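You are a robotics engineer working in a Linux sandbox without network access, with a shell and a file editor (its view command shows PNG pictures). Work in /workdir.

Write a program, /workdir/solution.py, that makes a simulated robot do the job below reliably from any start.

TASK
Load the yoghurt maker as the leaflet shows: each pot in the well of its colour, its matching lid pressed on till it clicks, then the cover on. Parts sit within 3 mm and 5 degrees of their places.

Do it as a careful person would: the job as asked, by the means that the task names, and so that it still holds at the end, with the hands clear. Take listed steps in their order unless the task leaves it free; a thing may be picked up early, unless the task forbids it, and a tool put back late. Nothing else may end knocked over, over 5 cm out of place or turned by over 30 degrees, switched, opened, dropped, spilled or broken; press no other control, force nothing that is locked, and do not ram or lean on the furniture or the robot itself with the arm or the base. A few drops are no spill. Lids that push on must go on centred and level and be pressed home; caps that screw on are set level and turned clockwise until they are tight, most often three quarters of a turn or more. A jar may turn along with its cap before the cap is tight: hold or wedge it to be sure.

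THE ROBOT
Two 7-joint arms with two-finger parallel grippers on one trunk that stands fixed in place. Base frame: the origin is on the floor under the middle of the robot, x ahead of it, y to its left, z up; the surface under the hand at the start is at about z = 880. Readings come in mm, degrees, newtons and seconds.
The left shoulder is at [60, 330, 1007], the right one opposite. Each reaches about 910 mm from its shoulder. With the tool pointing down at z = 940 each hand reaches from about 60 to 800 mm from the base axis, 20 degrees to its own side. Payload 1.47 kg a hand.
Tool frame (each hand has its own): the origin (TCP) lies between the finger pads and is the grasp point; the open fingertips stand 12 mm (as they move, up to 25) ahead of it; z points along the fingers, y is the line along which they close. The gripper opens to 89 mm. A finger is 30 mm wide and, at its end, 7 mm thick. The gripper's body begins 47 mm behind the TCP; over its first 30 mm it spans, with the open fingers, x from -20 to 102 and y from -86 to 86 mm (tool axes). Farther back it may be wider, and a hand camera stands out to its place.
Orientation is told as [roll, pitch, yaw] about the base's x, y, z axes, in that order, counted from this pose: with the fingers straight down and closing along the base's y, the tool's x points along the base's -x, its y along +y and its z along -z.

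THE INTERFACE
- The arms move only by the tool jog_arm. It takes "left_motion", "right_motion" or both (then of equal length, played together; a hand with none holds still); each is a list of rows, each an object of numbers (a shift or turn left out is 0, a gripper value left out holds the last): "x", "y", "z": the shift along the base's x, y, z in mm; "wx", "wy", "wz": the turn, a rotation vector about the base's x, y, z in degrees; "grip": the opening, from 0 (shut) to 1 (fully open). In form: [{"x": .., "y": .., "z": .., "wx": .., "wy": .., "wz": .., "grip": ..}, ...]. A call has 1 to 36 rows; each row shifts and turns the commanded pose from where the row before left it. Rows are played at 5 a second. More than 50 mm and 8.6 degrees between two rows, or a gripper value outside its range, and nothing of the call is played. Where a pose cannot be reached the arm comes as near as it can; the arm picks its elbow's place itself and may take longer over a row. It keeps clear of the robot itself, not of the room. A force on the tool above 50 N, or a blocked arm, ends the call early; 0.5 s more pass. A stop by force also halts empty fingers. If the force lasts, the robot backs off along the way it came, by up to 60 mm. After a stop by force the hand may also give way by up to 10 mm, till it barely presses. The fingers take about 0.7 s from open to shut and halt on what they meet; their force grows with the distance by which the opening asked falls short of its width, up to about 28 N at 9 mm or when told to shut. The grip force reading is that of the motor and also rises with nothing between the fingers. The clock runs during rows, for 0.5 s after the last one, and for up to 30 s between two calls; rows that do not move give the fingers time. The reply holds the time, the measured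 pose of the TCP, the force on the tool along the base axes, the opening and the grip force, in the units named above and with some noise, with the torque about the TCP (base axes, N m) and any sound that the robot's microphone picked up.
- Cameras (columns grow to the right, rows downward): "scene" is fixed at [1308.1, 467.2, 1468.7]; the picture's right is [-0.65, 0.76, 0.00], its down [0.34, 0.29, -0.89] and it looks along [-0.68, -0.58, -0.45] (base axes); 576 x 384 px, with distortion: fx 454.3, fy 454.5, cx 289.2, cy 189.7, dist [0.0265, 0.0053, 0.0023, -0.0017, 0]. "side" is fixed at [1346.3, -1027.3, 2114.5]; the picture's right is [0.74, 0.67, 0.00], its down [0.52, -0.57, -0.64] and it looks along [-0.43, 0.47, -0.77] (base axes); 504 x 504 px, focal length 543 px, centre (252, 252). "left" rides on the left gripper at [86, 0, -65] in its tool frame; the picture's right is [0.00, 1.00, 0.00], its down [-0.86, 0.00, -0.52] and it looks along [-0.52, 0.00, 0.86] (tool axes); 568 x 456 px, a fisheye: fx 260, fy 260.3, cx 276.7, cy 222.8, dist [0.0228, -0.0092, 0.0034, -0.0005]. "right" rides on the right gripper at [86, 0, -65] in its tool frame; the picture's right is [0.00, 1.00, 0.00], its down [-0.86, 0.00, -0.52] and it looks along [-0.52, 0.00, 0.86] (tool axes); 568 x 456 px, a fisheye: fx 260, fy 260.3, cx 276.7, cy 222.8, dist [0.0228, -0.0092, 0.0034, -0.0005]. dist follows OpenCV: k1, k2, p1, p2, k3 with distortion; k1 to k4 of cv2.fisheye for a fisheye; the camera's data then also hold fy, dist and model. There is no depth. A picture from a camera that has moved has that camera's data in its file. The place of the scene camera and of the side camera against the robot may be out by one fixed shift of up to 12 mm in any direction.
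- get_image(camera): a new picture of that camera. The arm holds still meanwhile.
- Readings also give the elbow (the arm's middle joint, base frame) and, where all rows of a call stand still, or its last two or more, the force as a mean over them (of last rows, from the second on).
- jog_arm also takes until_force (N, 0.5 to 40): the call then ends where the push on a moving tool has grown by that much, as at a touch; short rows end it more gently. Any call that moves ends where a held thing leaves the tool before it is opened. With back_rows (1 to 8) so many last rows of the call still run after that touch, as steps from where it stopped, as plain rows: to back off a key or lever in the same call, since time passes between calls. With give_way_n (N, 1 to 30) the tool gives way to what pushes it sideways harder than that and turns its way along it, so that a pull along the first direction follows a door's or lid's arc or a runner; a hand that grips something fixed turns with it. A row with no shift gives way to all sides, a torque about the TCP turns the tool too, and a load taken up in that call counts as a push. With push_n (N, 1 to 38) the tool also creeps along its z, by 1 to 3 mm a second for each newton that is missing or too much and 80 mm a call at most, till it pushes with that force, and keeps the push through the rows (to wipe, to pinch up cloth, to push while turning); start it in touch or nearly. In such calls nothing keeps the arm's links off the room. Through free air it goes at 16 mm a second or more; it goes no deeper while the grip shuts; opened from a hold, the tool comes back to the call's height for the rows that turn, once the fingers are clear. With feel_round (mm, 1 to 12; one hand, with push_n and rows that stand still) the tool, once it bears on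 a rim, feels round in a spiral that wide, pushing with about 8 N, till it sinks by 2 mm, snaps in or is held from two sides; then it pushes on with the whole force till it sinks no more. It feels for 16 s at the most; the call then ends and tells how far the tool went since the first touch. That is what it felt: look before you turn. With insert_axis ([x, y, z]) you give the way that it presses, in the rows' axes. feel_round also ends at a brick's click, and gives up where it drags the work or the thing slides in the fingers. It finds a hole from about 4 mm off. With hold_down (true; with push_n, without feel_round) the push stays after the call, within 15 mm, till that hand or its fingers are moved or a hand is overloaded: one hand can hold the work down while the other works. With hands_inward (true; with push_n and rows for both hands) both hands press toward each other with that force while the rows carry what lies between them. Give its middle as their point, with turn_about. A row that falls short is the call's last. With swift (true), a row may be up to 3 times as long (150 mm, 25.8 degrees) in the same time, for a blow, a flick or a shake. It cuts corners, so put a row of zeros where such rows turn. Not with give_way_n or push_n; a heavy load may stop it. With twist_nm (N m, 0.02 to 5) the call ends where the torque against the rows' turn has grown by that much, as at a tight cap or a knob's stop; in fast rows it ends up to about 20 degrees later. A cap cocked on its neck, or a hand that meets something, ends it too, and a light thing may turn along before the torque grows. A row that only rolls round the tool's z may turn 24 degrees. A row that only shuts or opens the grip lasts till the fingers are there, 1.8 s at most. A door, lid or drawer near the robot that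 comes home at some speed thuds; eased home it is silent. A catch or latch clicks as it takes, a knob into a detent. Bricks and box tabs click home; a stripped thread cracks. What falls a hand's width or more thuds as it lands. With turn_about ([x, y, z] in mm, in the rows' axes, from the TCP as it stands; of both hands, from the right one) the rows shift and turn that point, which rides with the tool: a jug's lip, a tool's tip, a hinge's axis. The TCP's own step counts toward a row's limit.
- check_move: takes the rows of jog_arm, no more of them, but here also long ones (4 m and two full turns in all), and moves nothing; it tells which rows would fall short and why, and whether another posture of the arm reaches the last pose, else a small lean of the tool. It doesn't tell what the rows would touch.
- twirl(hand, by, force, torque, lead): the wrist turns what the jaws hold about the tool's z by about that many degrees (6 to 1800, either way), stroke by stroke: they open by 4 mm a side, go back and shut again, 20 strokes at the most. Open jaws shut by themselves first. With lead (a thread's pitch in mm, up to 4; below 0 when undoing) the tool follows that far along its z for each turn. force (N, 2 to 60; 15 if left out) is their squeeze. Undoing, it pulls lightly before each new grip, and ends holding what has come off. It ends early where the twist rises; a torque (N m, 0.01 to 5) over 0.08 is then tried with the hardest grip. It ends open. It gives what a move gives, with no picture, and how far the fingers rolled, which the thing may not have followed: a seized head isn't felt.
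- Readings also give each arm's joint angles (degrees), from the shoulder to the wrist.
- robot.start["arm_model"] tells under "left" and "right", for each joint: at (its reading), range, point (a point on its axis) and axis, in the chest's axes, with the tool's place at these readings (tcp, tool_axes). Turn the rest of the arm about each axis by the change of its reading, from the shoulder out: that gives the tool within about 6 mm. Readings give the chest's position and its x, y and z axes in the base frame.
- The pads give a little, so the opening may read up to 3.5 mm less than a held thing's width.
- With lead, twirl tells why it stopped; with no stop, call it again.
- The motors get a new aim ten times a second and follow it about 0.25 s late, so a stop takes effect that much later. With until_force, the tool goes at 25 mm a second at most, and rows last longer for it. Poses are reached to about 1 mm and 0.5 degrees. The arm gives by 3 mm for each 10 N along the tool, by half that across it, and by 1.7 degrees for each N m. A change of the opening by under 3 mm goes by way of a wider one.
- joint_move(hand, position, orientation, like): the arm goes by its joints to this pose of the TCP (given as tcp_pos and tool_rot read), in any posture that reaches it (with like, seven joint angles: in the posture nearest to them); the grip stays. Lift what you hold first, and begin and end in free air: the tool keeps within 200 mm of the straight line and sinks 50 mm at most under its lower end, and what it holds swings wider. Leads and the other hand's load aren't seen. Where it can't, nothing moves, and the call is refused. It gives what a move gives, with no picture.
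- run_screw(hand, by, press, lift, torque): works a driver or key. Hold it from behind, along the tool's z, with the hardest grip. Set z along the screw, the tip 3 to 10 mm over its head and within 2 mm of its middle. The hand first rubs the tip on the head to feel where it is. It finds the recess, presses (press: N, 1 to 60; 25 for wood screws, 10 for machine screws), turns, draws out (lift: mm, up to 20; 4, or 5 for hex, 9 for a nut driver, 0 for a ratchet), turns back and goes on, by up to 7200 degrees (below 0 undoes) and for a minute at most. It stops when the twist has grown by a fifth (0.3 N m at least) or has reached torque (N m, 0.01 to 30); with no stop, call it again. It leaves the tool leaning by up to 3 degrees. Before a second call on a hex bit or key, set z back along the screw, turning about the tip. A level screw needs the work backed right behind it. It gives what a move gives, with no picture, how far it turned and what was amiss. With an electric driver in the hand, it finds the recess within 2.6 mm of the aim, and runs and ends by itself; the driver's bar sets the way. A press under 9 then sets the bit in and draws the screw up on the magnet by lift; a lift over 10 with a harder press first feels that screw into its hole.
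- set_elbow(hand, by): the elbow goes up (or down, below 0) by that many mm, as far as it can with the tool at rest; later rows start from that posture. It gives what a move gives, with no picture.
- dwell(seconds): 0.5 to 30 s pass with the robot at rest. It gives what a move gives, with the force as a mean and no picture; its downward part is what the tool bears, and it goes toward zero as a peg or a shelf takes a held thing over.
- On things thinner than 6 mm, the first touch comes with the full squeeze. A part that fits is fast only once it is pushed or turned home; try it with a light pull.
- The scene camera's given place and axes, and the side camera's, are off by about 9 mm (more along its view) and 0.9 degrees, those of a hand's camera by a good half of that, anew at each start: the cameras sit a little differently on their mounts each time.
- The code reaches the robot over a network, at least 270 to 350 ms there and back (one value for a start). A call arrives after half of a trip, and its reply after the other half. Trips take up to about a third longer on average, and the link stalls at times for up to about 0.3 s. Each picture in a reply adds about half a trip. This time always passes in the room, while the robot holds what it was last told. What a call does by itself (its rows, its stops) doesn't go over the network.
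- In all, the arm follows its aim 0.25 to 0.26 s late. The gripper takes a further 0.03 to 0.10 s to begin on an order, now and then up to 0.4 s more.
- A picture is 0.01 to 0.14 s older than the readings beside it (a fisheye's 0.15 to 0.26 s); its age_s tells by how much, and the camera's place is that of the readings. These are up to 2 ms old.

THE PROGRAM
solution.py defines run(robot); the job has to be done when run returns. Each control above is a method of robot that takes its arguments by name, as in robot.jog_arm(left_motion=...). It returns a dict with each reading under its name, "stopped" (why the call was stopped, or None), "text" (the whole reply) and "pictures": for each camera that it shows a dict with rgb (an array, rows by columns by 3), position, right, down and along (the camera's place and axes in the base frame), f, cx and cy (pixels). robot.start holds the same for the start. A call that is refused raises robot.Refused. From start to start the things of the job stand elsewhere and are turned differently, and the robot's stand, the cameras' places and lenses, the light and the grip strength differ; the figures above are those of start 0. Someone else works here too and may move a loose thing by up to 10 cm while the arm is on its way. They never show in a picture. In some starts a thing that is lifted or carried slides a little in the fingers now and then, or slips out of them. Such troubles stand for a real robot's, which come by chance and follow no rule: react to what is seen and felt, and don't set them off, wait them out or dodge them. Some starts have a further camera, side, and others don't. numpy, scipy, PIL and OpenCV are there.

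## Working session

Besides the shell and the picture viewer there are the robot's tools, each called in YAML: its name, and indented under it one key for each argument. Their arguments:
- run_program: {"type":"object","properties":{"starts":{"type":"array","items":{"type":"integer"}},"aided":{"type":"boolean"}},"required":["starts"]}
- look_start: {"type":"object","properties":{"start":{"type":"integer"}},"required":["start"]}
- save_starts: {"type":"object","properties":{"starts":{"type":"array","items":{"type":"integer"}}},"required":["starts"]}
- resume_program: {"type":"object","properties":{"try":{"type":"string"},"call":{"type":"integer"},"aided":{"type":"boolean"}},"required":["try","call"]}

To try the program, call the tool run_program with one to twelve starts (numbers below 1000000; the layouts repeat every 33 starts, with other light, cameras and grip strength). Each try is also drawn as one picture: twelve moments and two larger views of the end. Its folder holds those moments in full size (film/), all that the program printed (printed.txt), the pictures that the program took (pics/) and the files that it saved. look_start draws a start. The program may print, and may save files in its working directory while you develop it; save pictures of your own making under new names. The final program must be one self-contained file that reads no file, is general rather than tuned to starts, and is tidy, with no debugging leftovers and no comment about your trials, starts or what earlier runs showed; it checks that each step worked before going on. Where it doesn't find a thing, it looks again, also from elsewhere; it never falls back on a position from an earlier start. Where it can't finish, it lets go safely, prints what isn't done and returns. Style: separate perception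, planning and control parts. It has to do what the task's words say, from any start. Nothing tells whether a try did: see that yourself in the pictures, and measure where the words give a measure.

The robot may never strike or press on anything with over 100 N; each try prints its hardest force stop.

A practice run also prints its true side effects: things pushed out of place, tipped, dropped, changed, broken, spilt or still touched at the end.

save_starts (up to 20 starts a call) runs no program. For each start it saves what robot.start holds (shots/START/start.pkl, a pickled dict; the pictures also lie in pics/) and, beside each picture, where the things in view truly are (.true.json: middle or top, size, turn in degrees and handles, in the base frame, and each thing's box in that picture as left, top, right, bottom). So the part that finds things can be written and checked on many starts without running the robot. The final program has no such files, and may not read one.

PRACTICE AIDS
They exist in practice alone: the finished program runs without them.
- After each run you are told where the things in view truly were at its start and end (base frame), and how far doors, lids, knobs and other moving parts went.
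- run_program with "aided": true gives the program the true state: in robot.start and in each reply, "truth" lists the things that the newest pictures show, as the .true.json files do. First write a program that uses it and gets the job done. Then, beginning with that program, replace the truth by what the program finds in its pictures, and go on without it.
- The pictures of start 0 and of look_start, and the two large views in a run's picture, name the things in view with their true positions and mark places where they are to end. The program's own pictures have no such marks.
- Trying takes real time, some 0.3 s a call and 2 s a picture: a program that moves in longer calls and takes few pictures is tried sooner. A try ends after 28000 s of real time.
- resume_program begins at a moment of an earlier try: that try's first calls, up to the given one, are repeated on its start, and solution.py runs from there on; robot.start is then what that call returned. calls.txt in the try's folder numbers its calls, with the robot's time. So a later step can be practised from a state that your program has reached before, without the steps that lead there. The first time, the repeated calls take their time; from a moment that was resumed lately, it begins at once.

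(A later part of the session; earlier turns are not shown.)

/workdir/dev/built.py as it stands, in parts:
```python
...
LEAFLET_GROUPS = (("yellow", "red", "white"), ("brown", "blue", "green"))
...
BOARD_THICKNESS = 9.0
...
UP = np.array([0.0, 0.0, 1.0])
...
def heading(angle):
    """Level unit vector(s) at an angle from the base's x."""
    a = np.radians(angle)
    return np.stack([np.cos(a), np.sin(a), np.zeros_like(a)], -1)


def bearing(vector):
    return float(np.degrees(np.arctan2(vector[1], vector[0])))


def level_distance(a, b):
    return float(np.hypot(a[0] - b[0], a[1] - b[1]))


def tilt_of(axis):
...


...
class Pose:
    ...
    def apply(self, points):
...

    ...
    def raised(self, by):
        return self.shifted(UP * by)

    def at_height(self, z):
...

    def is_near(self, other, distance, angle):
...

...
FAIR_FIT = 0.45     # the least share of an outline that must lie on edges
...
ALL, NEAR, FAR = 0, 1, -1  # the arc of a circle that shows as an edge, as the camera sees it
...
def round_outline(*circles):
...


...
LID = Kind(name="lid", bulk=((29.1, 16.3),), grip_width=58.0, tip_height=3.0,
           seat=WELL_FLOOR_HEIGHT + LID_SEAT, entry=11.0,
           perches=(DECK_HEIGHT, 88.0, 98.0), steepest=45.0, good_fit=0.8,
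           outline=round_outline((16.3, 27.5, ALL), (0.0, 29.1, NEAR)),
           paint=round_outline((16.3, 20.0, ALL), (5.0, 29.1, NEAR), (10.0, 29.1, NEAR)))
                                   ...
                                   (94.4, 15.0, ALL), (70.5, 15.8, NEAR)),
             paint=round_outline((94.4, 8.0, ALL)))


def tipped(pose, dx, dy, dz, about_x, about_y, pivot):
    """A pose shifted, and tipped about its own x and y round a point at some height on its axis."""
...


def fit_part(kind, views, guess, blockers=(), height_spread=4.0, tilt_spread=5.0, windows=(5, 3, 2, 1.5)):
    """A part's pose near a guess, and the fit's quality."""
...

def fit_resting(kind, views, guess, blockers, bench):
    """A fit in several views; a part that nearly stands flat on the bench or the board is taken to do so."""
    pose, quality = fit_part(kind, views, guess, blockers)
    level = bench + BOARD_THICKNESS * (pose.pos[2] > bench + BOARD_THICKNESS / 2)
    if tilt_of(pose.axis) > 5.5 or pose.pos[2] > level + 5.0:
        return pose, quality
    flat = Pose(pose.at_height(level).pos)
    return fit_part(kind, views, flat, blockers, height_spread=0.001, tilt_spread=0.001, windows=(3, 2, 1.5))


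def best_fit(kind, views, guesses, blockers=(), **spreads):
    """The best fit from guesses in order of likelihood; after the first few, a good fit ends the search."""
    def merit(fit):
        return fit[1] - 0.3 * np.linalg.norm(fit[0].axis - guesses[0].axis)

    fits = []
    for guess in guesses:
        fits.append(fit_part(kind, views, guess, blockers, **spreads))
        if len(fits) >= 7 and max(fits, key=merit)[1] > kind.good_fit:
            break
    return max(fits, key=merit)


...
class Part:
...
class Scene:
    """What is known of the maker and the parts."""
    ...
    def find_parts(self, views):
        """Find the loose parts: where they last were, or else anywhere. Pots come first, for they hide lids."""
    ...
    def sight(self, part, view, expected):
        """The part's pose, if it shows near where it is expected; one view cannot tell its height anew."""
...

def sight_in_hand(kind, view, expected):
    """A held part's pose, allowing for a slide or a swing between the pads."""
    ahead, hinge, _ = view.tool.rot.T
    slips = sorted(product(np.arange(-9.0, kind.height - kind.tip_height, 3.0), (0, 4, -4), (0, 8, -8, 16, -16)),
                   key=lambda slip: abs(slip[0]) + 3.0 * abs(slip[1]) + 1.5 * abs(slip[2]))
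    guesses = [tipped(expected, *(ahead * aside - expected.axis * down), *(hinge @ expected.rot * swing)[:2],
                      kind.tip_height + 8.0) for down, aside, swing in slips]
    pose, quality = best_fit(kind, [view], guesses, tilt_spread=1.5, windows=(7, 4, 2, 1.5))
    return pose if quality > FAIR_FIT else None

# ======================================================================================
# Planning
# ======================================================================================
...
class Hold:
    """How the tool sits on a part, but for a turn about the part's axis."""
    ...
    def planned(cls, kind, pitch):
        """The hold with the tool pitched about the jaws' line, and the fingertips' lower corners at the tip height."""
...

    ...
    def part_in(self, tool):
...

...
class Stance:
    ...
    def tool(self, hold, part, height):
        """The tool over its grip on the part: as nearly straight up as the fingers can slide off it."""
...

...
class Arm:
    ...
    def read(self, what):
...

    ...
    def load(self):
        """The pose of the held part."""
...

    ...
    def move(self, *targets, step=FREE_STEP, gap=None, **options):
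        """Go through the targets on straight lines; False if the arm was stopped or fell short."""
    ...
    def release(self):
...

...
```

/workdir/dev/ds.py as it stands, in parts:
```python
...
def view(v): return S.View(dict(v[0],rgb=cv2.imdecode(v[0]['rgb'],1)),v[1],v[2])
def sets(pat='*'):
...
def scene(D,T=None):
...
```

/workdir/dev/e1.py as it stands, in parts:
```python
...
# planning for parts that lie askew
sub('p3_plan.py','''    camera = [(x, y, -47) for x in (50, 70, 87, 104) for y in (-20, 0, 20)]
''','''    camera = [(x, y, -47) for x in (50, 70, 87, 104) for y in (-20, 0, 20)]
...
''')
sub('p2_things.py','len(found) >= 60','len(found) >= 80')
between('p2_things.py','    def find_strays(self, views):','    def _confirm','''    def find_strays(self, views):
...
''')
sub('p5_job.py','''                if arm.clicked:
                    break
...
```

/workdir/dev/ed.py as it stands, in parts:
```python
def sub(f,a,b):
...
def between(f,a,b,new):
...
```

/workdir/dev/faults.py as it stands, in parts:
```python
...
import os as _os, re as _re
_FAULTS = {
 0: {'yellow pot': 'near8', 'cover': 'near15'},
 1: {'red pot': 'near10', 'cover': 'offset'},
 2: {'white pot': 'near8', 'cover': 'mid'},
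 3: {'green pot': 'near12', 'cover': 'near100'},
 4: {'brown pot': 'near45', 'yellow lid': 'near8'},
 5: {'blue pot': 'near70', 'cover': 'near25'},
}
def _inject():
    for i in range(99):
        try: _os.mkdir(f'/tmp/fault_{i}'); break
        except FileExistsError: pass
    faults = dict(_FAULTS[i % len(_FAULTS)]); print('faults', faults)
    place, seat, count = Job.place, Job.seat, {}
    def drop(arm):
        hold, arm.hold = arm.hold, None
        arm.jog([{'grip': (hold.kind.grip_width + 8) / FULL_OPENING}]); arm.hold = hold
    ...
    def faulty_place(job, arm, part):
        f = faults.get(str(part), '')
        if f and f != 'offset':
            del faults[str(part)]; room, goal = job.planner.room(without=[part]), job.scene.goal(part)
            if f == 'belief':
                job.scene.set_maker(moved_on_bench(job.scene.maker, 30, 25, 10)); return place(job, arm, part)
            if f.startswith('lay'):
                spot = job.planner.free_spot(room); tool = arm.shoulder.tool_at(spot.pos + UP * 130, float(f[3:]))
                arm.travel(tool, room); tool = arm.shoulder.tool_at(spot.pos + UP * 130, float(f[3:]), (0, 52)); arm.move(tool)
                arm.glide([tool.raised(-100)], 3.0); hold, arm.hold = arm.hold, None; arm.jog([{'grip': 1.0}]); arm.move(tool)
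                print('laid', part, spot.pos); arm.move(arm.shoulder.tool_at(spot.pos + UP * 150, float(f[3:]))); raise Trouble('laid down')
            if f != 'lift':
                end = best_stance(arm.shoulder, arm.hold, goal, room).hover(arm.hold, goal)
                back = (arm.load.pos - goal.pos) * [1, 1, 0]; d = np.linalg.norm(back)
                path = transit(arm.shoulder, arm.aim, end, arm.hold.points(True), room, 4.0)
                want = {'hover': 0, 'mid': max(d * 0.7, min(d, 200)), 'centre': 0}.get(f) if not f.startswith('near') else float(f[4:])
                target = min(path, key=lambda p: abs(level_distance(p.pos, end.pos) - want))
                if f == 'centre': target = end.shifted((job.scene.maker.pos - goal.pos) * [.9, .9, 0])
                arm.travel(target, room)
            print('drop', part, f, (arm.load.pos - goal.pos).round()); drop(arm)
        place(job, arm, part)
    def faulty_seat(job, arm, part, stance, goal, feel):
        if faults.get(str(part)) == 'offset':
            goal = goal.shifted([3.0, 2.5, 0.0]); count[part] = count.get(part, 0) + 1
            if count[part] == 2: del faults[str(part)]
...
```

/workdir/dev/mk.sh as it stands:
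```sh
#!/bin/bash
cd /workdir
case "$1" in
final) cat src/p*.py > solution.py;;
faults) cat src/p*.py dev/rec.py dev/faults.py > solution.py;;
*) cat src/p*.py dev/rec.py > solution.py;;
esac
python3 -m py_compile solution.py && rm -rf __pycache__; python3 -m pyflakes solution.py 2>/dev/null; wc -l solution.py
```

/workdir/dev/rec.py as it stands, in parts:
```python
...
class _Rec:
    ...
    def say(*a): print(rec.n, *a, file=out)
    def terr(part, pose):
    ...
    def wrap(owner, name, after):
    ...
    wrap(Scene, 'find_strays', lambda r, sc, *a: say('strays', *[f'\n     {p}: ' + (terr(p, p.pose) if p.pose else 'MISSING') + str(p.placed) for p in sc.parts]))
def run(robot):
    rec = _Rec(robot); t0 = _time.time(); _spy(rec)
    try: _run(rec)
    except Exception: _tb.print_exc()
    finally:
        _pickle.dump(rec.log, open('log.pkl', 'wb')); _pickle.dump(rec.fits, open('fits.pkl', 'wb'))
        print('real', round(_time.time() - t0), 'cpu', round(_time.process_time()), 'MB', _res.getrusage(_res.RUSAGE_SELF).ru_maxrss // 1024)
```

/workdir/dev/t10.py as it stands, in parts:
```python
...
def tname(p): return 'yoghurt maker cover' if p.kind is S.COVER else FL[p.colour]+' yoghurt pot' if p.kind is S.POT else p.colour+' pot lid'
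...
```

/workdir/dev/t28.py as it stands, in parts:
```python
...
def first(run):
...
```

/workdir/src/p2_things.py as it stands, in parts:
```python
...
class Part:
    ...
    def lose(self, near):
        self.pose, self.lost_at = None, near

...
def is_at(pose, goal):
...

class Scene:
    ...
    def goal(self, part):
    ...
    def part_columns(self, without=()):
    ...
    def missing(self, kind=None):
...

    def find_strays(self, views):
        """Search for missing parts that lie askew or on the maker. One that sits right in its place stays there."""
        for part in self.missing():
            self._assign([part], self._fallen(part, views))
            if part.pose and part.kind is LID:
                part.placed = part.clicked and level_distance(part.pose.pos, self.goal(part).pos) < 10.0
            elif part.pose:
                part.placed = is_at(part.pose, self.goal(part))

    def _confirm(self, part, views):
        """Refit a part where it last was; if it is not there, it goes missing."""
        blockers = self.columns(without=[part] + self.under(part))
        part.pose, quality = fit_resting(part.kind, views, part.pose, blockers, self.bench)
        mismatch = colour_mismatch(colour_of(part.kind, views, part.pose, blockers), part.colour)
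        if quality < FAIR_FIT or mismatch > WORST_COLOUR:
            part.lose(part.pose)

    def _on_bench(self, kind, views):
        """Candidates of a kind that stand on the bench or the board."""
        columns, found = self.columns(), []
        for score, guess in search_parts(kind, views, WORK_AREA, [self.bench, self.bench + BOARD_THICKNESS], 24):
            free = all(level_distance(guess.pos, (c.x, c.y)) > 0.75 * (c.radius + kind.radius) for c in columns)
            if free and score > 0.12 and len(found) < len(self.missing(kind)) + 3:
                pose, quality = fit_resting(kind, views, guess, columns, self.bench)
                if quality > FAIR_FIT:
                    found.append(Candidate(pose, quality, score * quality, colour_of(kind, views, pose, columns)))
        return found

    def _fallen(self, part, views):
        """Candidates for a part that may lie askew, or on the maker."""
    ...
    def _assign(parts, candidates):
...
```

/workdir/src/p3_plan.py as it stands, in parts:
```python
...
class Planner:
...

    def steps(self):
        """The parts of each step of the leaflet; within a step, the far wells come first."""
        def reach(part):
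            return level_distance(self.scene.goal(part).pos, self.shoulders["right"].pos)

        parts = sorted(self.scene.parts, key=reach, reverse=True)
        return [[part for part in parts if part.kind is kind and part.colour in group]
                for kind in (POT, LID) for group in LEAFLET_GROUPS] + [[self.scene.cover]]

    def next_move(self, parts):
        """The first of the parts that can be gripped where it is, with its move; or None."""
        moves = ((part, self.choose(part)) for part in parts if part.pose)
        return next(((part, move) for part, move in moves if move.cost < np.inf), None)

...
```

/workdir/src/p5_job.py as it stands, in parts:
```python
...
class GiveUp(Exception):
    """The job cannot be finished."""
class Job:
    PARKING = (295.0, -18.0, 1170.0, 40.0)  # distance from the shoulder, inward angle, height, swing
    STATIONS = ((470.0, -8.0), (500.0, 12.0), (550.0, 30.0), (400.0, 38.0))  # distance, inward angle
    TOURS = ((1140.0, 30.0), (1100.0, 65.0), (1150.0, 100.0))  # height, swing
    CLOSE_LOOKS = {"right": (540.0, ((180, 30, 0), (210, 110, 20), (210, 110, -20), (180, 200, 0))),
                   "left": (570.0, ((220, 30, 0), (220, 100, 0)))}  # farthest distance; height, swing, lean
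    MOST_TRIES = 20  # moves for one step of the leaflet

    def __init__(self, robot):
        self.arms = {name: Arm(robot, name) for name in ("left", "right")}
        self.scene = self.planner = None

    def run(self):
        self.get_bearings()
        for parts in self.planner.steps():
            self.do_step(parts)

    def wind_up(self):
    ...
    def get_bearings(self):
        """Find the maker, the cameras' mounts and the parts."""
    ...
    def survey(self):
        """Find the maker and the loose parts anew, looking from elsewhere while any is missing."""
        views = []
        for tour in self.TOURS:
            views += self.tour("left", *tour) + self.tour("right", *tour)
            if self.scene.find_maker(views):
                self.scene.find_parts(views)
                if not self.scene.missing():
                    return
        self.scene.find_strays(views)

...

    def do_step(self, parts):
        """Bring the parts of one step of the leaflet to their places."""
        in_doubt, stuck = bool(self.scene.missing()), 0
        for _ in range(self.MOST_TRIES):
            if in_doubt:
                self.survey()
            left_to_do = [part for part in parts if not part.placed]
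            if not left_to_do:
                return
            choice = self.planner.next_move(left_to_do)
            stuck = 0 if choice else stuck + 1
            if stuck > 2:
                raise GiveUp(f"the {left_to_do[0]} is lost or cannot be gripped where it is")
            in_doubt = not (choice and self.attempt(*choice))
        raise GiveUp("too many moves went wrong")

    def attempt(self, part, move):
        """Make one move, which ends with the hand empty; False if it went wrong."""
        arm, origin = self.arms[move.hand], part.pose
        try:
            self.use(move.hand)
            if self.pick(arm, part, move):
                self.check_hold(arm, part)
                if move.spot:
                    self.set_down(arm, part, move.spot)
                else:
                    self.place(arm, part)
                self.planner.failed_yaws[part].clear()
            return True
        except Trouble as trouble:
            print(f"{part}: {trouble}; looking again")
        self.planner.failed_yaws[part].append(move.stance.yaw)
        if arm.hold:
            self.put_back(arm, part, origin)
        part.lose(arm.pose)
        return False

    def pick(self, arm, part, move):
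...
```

```bash
cd /workdir/dev; cat lib.py; cat > e8.py <<'EOF'
from ed import *
between('p2_things.py','def fit_resting(','def best_fit(','''def fit_leaning_lid(views, guess, blockers, bench):
    """A fit of a lid that may lean on the board's edge; only its contour is sharp enough to tell."""
    fit = fit_part(LID_CONTOUR, views, guess, blockers)
    flat = Pose(fit[0].apply(UP * LID.height / 2)).at_height(bench + 5.0)
    steep = tipped(flat, 0.0, 0.0, 0.0, *15.0 * heading(bearing(fit[0].axis) + 90.0)[:2], LID.height / 2)
    return max(fit, fit_part(LID_CONTOUR, views, steep, blockers), key=lambda fit: fit[1])


def fit_resting(kind, views, guess, blockers, bench):
    """A fit in several views; a part that nearly stands flat on the bench or the board is taken to do so."""
    if kind is LID:
        pose, quality = fit_leaning_lid(views, guess, blockers, bench)
    else:
        pose, quality = fit_part(kind, views, guess, blockers)
    level = bench + BOARD_THICKNESS * (pose.pos[2] > bench + BOARD_THICKNESS / 2)
    if tilt_of(pose.axis) > 7.0 or pose.pos[2] > level + 5.0:
        return pose, quality
    flat = Pose(pose.at_height(level).pos)
    return fit_part(kind, views, flat, blockers, height_spread=0.001, tilt_spread=0.001, windows=(3, 2, 1.5))


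''')
sub('p2_things.py','''             paint=round_outline((94.4, 8.0, ALL)))
''','''             paint=round_outline((94.4, 8.0, ALL)))
LID_CONTOUR = replace(LID, outline=round_outline((15.0, 28.9, FAR), (0.0, 29.1, NEAR)))
''')
s=open('/workdir/src/p2_things.py').read(); i=s.index('def sight_in_hand(')
open('/workdir/src/p2_things.py','w').write(s[:i]+'''def sight_in_hand(kind, view, expected):
    """A held part's pose, allowing for a slide or a swing between the pads. A lid is low enough to cant, too."""
    ahead, hinge, _ = view.tool.rot.T
    cants, tilt_spread = ((0, 7, -7, 14, -14), 2.5) if kind is LID else ((0,), 1.5)
    slips = product(np.arange(-9.0, kind.height - kind.tip_height, 3.0), (0, 4, -4), (0, 8, -8, 16, -16), cants)
    guesses = []
    for down, aside, swing, cant in sorted(slips, key=lambda slip: np.abs(slip) @ [1.0, 3.0, 1.5, 1.0]):
        shift, tip = ahead * aside - expected.axis * down, (hinge * swing + ahead * cant) @ expected.rot
        guesses.append(tipped(expected, *shift, *tip[:2], kind.tip_height + 8.0))
    pose, quality = best_fit(kind, [view], guesses, tilt_spread=tilt_spread, windows=(7, 4, 2, 1.5))
    return pose if quality > FAIR_FIT else None
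''')
EOF
python3 e8.py; cat > t38.py <<'EOF'
"""find_parts on the data set: errors of the lids; then close looks and in-hand looks."""
from ds import *
import time
rows=[]; SI=[]
for run,D in sets(sys.argv[1] if len(sys.argv)>1 else '*'):
    V=[view(v) for v in D['views']]; sc=S.Scene(S.Pose(D['maker']),{}); t0=time.time(); sc.find_parts(V); dt=time.time()-t0
    out=''
    for p in sc.parts:
        t=D['truth'].get(rp.tname(p))
        if not t: continue
        if not p.pose: out+=f' MISSING {p};'; continue
        e=p.pose.apply([0,0,p.kind.height/2])-t['centre']; ti=S.tilt_of(p.pose.axis)
        if t['tilt']>3 or ti>1 or np.hypot(*e[:2])>2.5 or abs(e[2]-1.6)>3 and p.kind is not S.COVER: out+=f" {p} {ti:.1f}/{t['tilt']} {e};"
        if p.kind is S.LID:
            for L in D['looks']:
                if L['what']=='sight' and L['part']==str(p):
                    tt=L['truth'][rp.tname(p)]
                    if np.linalg.norm(np.array(tt['centre'])-t['centre'])>2: continue
                    x=sc.sight(p,view(L['view']),p.pose)
                    if x is None: out+=f' NOT SIGHTED {p};'; continue
                    e=x.apply([0,0,8.15])-tt['centre']
                    if t['tilt']>3 or np.hypot(*e[:2])>2: out+=f" -> {S.tilt_of(x.axis):.1f} {e};"
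    print(run,f'{dt:.0f}s',out,flush=True)
EOF
cat /workdir/src/p*.py > built.py; OMP_NUM_THREADS=1 timeout 560 python3 t38.py
```

```text
import sys, glob, json, pickle, numpy as np, cv2, types
sys.path.insert(0,'/workdir/dev')
src=''.join(open(f).read() for f in sorted(glob.glob('/workdir/src/p*.py')))
open('/workdir/dev/built.py','w').write(src)
import built as S
from geo import load, loadpic
from scipy.spatial.transform import Rotation as Rot
np.set_printoptions(precision=2,suppress=True,linewidth=200)
def toolpose(d,h): return S.Pose(np.array(d[h+'_tcp_pos']),Rot.from_euler('xyz',d[h+'_tool_rot'],degrees=True).as_matrix()@S.FINGERS_DOWN)
def startview(d,h,m=np.zeros(6)): return S.View(d['pictures'][h],d[h+'_finger_gap'],m)
def draw(view,items,z=2,mask=True):
    im=np.array(view.picture["rgb"],np.float32)
    if mask: im[view.open==0]=im[view.open==0]*.6+[0,0,90]
    im=cv2.resize(im.astype(np.uint8)[:,:,::-1],None,fx=z,fy=z,interpolation=cv2.INTER_CUBIC)
    for o,p,*c in items:
        P=p.apply(o.points); ok=S.arc_shows(o.arcs,view.facing(P,o.normals@p.rot.T))
        for q in view.project(P[ok]): cv2.circle(im,tuple(np.round((q*z+(z-1)/2)*16).astype(int)),16,c[0] if c else (255,0,255),-1,16,4)
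    return im
def tile(ims,cols,out='/workdir/v/a.png'):
    ims=list(ims)
    while len(ims)%cols: ims.append(np.zeros_like(ims[0]))
    cv2.imwrite(out,np.vstack([np.hstack(ims[i:i+cols]) for i in range(0,len(ims),cols)]))
STARTS=sorted(int(p.split('/')[-1]) for p in glob.glob('/workdir/shots/*'))
def loadviews(run):
    V=pickle.load(open(f'/workdir/runs/{run}/views.pkl','rb'))
    return V
def mkview(v,m=np.zeros(6)): return S.View(v['picture'],v['gap'],m)
def survey(s,run='007'):
    C=pickle.load(open(f'/workdir/dev/calib{run}.pkl','rb'))[s]
    V=loadviews(f'{run}_start{s}')
    return [mkview(v,C[v['arm']]) for v in V if v['tag']!='still'],S.Pose(C['pos'],C['rot']),load(s)[1]
import replay as _rp
FLV=_rp.FL
def cases(run,what):
    """(fit record, view, kind, expected, truth) for each recorded fit."""
    F=_rp.Fake(run)
    for f in pickle.load(open(f'/workdir/runs/{run}/fits.pkl','rb')):
        if f['what'].strip()!=what: continue
        r=F.full(f['n']); v=S.View(list(r['pictures'].values())[0],f['gap'],np.zeros(6)); v.camera=S.Pose(*f['camera'])
        w=f['part'].split(); kind={'pot':S.POT,'lid':S.LID,'cover':S.COVER}[w[-1]]
        name='yoghurt maker cover' if kind is S.COVER else FLV[w[0]]+' yoghurt pot' if kind is S.POT else w[0]+' pot lid'
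        yield f,v,kind,S.Pose(*f['expected']),F.truth.get(name)
import re
def runviews(run,a,b):
    """calibrated views of calls a..b, the newest truth, and the maker."""
    F=_rp.Fake(run); txt=open(F.dir+'/fits.txt').read().split('\n'); cal=[l for l in txt if ' calib ' in l][-2:]
    mounts=dict(zip(('right','left'),[json.loads(re.search(r'\[.*?\]',l)[0]) for l in cal])); V=[]
    for n in range(1,min(b+1,len(F.L))):
        for t in F.L[n][2].get('truth',[]): F.truth[t['name']]=dict(t,n=n)
        if F.L[n][0]=='get_image' and n>=a: h=F.L[n][1]['camera']; V.append(S.View(F.full(n)['pictures'][h],88.7,np.array(mounts[h])))
    l=[l for l in txt if ' maker True' in l and int(l.split()[0])<=b][-1]; m=re.search(r'\[(.*)\] (\S+)',l)
    return V,F.truth,S.Pose(np.array(m[1].split(),float),S.turn(S.UP*float(m[2])))
def crop(v,c,items=(),z=3,r=220):
    im=np.pad(draw(v,items,z=z,mask=False),((r,r),(r,r),(0,0))); x,y=np.clip((v.project(c)*z).astype(int),0,[568*z-1,456*z-1])
    return im[y:y+2*r,x:x+2*r]
def nearest(V,c,k):
    c=np.array(c,float); ok=[v for v in V if v.shows(c[None])[0]]
    return sorted(ok,key=lambda v:np.linalg.norm(v.camera.pos-c))[:k]
007_start1 13s 
007_start10 12s  white lid 14.1/15 [-0.9 -0.1  1.5];
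007_start12 14s  red pot 13.9/14 [-0.3  0.4  1.3];
007_start19 14s 
007_start27 13s 
007_start3 12s 
022_start97 14s  white lid 13.3/13 [0.2 0.2 2.7]; -> 13.6 [0.1 0.4 2.7]; -> 13.7 [ 0.  -0.1  2.7]; green lid 11.1/11 [0.2 0.3 1.5]; -> 11.1 [0.8 0.2 1.5];
024_start55 14s  red lid 9.3/10 [0.1 0.5 1.3]; -> 10.3 [ 1.4 -0.3  1.4]; -> 9.8 [ 0.7 -0.1  1.4]; -> 9.9 [ 0.1 -0.2  1.3]; white lid 9.7/11 [-0.4  0.7  3. ]; -> 9.6 [-1.   2.5  3. ]; -> 10.0 [0.6 0.3 3. ];
024_start56 13s  blue lid 15.2/16 [-0.7  0.5  0. ]; -> 15.6 [ 0.6 -0.5  0. ]; -> 15.3 [-0.3  0.9  1.1];
024_start62 13s  white lid 12.4/12 [-0.2 -0.2  1.5];
024_start64 14s  white lid 13.1/13 [-0.3 -1.2  2.2]; -> 13.6 [0.6 0.  2.2]; -> 13.6 [-0.6 -0.3  2.2]; -> 14.2 [-0.5 -0.2  2.2]; green lid 11.0/11 [-0.2 -0.7  1.4]; -> 11.5 [ 0.6 -1.1  1.4]; -> 10.7 [1.2 0.  1.4]; -> 11.1 [-0.5 -0.9  1.4];
024_start70 14s 
024_start71 13s  white lid 12.6/13 [-0.7 -0.2  1.4];
024_start76 16s  white lid 13.9/15 [-0.8 -0.   1.4]; -> 16.2 [-1.   1.   1.4]; -> 15.8 [-1.3  0.6  1.4]; -> 15.5 [1.2 1.3 1.4];
024_start79 14s  red lid 13.4/14 [-0.9  0.3  0.7]; -> 13.4 [-0.4 -1.   0.7]; -> 14.4 [-0.8 -0.4  0.7]; -> 14.3 [-0.8  0.6  0.7]; white lid 15.1/15 [-0.4  0.1  2.5]; -> 15.3 [0.2 0.4 2.6]; -> 15.5 [ 0.3 -0.1  2.6];
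```

```bash
cd /workdir/dev; cat > e9.py <<'EOF'
from ed import *
between('p2_things.py','    def find_strays(','    def _confirm(','''    def find_strays(self, views):
        """Search for missing parts that lie askew or on the maker, and for pots that have left their seats."""
        for part in self.missing():
            self._find_stray(part, views)
        for pot in self.unseated(views):
            pot.lose(pot.pose)
            self._find_stray(pot, views)

    def unseated(self, views):
        """The placed pots that do not show in their wells, though nothing hides them. A missing part might."""
        def hidden(pot):
            columns = self.part_columns(without=[pot])
            return self.missing() or any(level_distance(pot.pose.pos, (c.x, c.y)) < c.radius + 20.0 for c in columns)

        def shows(pot):
            pose, quality = fit_part(POT, views, pot.pose, self.columns(without=[pot]))
            return quality > FAIR_FIT and pose.is_near(pot.pose, 5.0, 5.0)

        return [part for part in self.parts if part.kind is POT and part.placed and not (hidden(part) or shows(part))]

    def _find_stray(self, part, views):
        """One that sits right in its place stays there."""
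        self._assign([part], self._fallen(part, views))
        if part.pose and part.kind is LID:
            part.placed = part.clicked and level_distance(part.pose.pos, self.goal(part).pos) < 10.0
        elif part.pose:
            part.placed = is_at(part.pose, self.goal(part))

''')
sub('p2_things.py','self.pose, self.lost_at = None, near','self.pose, self.lost_at, self.placed = None, near, False')
between('p3_plan.py','    def steps(self):','    def next_move(','''    def due(self):
        """The parts that the leaflet's first unfinished step still lacks, those for the far wells first."""
        def reach(part):
            return level_distance(self.scene.goal(part).pos, self.shoulders["right"].pos)

        parts = sorted((part for part in self.scene.parts if not part.placed), key=reach, reverse=True)
        steps = [[part for part in parts if part.kind is kind and part.colour in group]
                 for kind in (POT, LID) for group in LEAFLET_GROUPS]
        return next(filter(None, steps), parts)

''')
sub('p5_job.py','''    MOST_TRIES = 20  # moves for one step of the leaflet
''','''    MOST_MOVES = 70
    MOST_FAILURES = 8  # in a row with one part
''')
sub('p5_job.py','''        self.get_bearings()
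        for parts in self.planner.steps():
            self.do_step(parts)
''','''        """Bring the parts to their places in the leaflet's order, looking round anew after any mishap."""
        self.get_bearings()
        in_doubt, stuck = bool(self.scene.missing()), 0
        for _ in range(self.MOST_MOVES):
            if in_doubt:
                self.survey()
            due = self.planner.due()
            if not due:
                return
            choice = self.planner.next_move(due)
            stuck = 0 if choice else stuck + 1
            if stuck > 2:
                raise GiveUp(f"the {due[0]} is lost or cannot be gripped where it is")
            in_doubt = not (choice and self.attempt(*choice))
        raise GiveUp("too many moves went wrong")
''')
between('p5_job.py','    def do_step(','    def attempt(','')
sub('p5_job.py','''        part.lose(arm.pose)
        return False
''','''        if len(self.planner.failed_yaws[part]) >= self.MOST_FAILURES:
            raise GiveUp(f"the {part} does not go to its place")
        part.lose(arm.pose)
        return False
''')
sub('p5_job.py','''        """Find the maker and the loose parts anew, looking from elsewhere while any is missing."""''','''        """Find the maker and the parts anew, looking from elsewhere while any is missing."""''')
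sub('p5_job.py','''                if not self.scene.missing():
''','''                if not self.scene.missing() and not self.scene.unseated(views):
''')
EOF
python3 e9.py
python3 - <<'EOF'
f='/workdir/dev/rec.py'; s=open(f).read()
s=s.replace("def run(robot):\n    rec = _Rec","""    def seats(r, sc, views):
        say('unseated', len(views), [str(p) for p in r])
        for p in sc.parts:
            if p.kind is POT and p.placed:
                pose, q = fit_part(POT, views, p.pose, sc.columns(without=[p])); say('      ', p, f'q {q:.2f} d', pose.pos - p.pose.pos, terr(p, pose))
    wrap(Scene, 'unseated', seats)
def run(robot):
    rec = _Rec""")
open(f,'w').write(s)
f='/workdir/dev/faults.py'; s=open(f).read()
i=s.index('_FAULTS = {'); j=s.index('def _inject')
s=s[:i]+'''_FAULTS = {
 0: {'yellow lid': 'lift'},
 1: {'brown pot': 'hide9'},
 2: {'blue lid': 'mid'},
 3: {'red pot': 'hide13'},
 4: {'green pot': 'lift'},
 5: {'white pot': 'hide10'},
 6: {'red lid': 'near12'},
 7: {'green pot': 'hide16'},
}
'''+s[j:]
s=s.replace("if not f.startswith('near') else","if f[:4] not in ('near', 'hide') else")
s=s.replace("""            print('drop', part, f, (arm.load.pos - goal.pos).round()); drop(arm)
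""","""            print('drop', part, f, (arm.load.pos - goal.pos).round())
            if f.startswith('hide'):
                arm.release(); arm.move(arm.aim.raised(30)); part.pose, part.placed = goal, True; return
            drop(arm)
""")
open(f,'w').write(s)
EOF
cd /workdir; dev/mk.sh faults; rm -rf /tmp/fault_*; awk 'length>120' src/*.py; sed -n 1,60p dev/mock.py
```

```text
1720 solution.py
"""Kinematic mock with true perception: checks reach, joint stops and clearance of whole plans."""
import sys,time,os; sys.path.insert(0,'/workdir/dev')
from lib import *
from ik import Chain
from t_plan import world,FL
class Mock:
    class Refused(Exception): pass
    def __init__(s,n):
        d,T=load(n); s.T=T; s.d=d; s.C={h:Chain(d['arm_model'][h],np.array(d['chest position'])) for h in ('left','right')}
        s.q={h:np.radians(d[h+'_joint angles']) for h in s.C}; s.gap={h:88.9 for h in s.C}; s.cmd={h:s.C[h].fk(s.q[h])[:2] for h in s.C}
        s.start=dict(s.reply(),**{k:d[k] for k in ('arm_model','chest position','chest axes')}); s.calls=0; s.rows=0; s.worst={}; s.job=None; s.elb=0
        s.obst=[(n,t) for n,t in T.items() if 'yoghurt' not in n and 'pot lid' not in n and 'size' in t]
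    def reply(s,stopped=None,**k):
        r=dict(stopped=stopped,text='',clock=0,**k)
        for h in s.C:
            p,R,P,_=s.C[h].fk(s.q[h]); r[h+'_tcp_pos']=p; r[h+'_tool_rot']=Rot.from_matrix(R@S.FINGERS_DOWN).as_euler('xyz',degrees=True)
            r[h+'_joint angles']=np.degrees(s.q[h]); r[h+'_finger_gap']=s.gap[h]; r[h+'_wrist_force']=[0,0,0]; r[h+'_gripper_force']=20
        return r
    def note(s,k,v,what=''):
        if k not in s.worst or v<s.worst[k][0]: s.worst[k]=(round(float(v)),what,s.calls)
    def set_elbow(s,hand,by):
        s.calls+=1; s.elb+=1; s.q[hand]=s.C[hand].elbow_up(s.q[hand]); return s.reply()
    def jog_arm(s,until_force=None,**k):
        h='left' if 'left_motion' in k else 'right'; s.calls+=1; C=s.C[h]; arm=s.job.arms[h]; rows=k[h+'_motion']; assert 1<=len(rows)<=36
        for r in rows:
            d=np.array([r.get(a,0) for a in 'xyz']); w=np.array([r.get('w'+a,0) for a in 'xyz']); assert np.linalg.norm(d)<=50 and np.linalg.norm(w)<=8.6,(d,w); s.rows+=1
            if 'grip' in r: s.gap[h]=r['grip']*88.9 if r['grip'] else s.part.kind.grip_width
            p,R=s.cmd[h]
            for _ in range(2): p=p+d/2; R=S.turn(w/2)@R; s.q[h]=C.step(s.q[h],p,R)
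            s.cmd[h]=p,R; fp,fR,P,_=C.fk(s.q[h]); tool=S.Pose(fp,fR)
            m=np.degrees(np.minimum(s.q[h]-C.lim[:,0],C.lim[:,1]-s.q[h])); s.note('joint',m.min(),f'{h[0]}J{m.argmin()+1}'); s.note('miss',-np.linalg.norm(fp-p)); s.note('elbow z',P[3][2])
            pts=arm.hold.points(True) if arm.hold else S.gripper_points(s.gap[h],S.fingertip_lead(s.gap[h])); pts=tool.apply(pts)
            for n,t in s.obst:
                l=np.abs((pts-t['centre'])@S.turn([0,0,t.get('yaw',0)]))-np.array(t['size'])/2; s.note('thing',np.linalg.norm(np.maximum(l,0),axis=1).min(),n)
            if s.job.scene and np.linalg.norm(d[:2])>3: s.note('travel',s.job.planner.room([s.part] if arm.hold or until_force else []).clearance(pts),str(s.part))
            if until_force and arm.hold:
                foot=arm.hold.part_in(tool).pos; sc=s.job.scene
                inside=S.level_distance(foot,sc.maker.pos)<100; floor=sc.goal(s.part).pos[2] if inside else 880+28.2*(S.tilt_of(arm.load.axis)>60)
                if foot[2]<floor:
                    s.cmd[h]=p+[0,0,floor-foot[2]],R; s.q[h]=C.step(s.q[h],*s.cmd[h]); return s.reply('touch',**(dict(heard=['snap']) if inside and until_force>10 else {}))
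        return s.reply()
def simulate(n):
    M=Mock(n); c,wells,P,T=world(n); M.part=None; out=[]
    if os.environ.get('LIE'):
        rng=np.random.default_rng(n); key=(S.POT,'yellow'); way=S.heading(rng.uniform(0,360)); others=[(p.pos,k[0].radius) for k,p in P.items() if k!=key]+[(c,112)]
        if os.environ['LIE']=='bench':
            while True:
                f=rng.uniform(.2,.9); mid=P[key].pos*f+c*(1-f)+np.r_[rng.uniform(-60,60,2),0]; mid[2]=880+28.2
                if all(S.level_distance(mid,p)>r+48 for p,r in others): break
            R=S.tilt_to(way); P[key]=S.Pose(mid-36*way,R)
        else:
            key=(S.POT,rng.choice(S.COLOURS)); R=S.turn(50*way); P[key]=S.Pose(wells[key[1]]+[0,0,48]-R[:,2]*[14,14,0],R)
        print('  askew',key[1],P[key].pos,P[key].axis)
    class V:
        def __init__(s,pic=None,gap=0,mount=None,tool=None): s.tool=tool; s.picture=None; s.gap=0
        def mounted(s,m): return s
    S.View=V; S.Arm.look=lambda a:V(tool=a.pose); mk=S.Pose(c)
    S.search_maker=lambda *a:mk; S.calibrate=lambda *a:(np.zeros(6),mk,1.); S.well_colours=lambda *a:{k:w-c for k,w in wells.items()}
    def find(sc,views):
        for p in sc.parts:
```

```bash
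cd /workdir/dev; OMP_NUM_THREADS=1 timeout 300 python3 mock.py 0 2>&1 | tail -8; cat > t39.py <<'EOF'
from ds import *
import time
E=[]
for run,D in sets():
  for L in D['looks']:
    if L['what']!='hand': continue
    w=L['part'].split(); kind={'pot':S.POT,'lid':S.LID,'cover':S.COVER}[w[-1]]; p=S.Part(kind,w[0] if len(w)>1 else '')
    v=view(L['view']); t=L['truth'][rp.tname(p)]
    e=S.Pose(*L['expected']) if L['expected'] else S.Hold.planned(S.LID,0).part_in(v.tool)
    t0=time.time(); f=S.sight_in_hand(kind,v,e); dt=time.time()-t0
    if f is None: print('none',run,p); continue
    er=f.apply([0,0,kind.height/2])-t['centre']
    if kind is S.LID: E.append((abs(S.tilt_of(f.axis)-t['tilt']),np.hypot(*er[:2]),dt))
E=np.array(E); print(len(E),E.mean(0),E.max(0))
EOF
OMP_NUM_THREADS=1 timeout 280 python3 t39.py
```

```text
0 done 247 calls 22 elbow 1625 rows joint=23/rJ7@10 miss=0@247 elbow z=1156@199 thing=18/citrus press@163 travel=10/cover@242
37 [0.7 1.  0.1] [2.  1.9 0.6]
```

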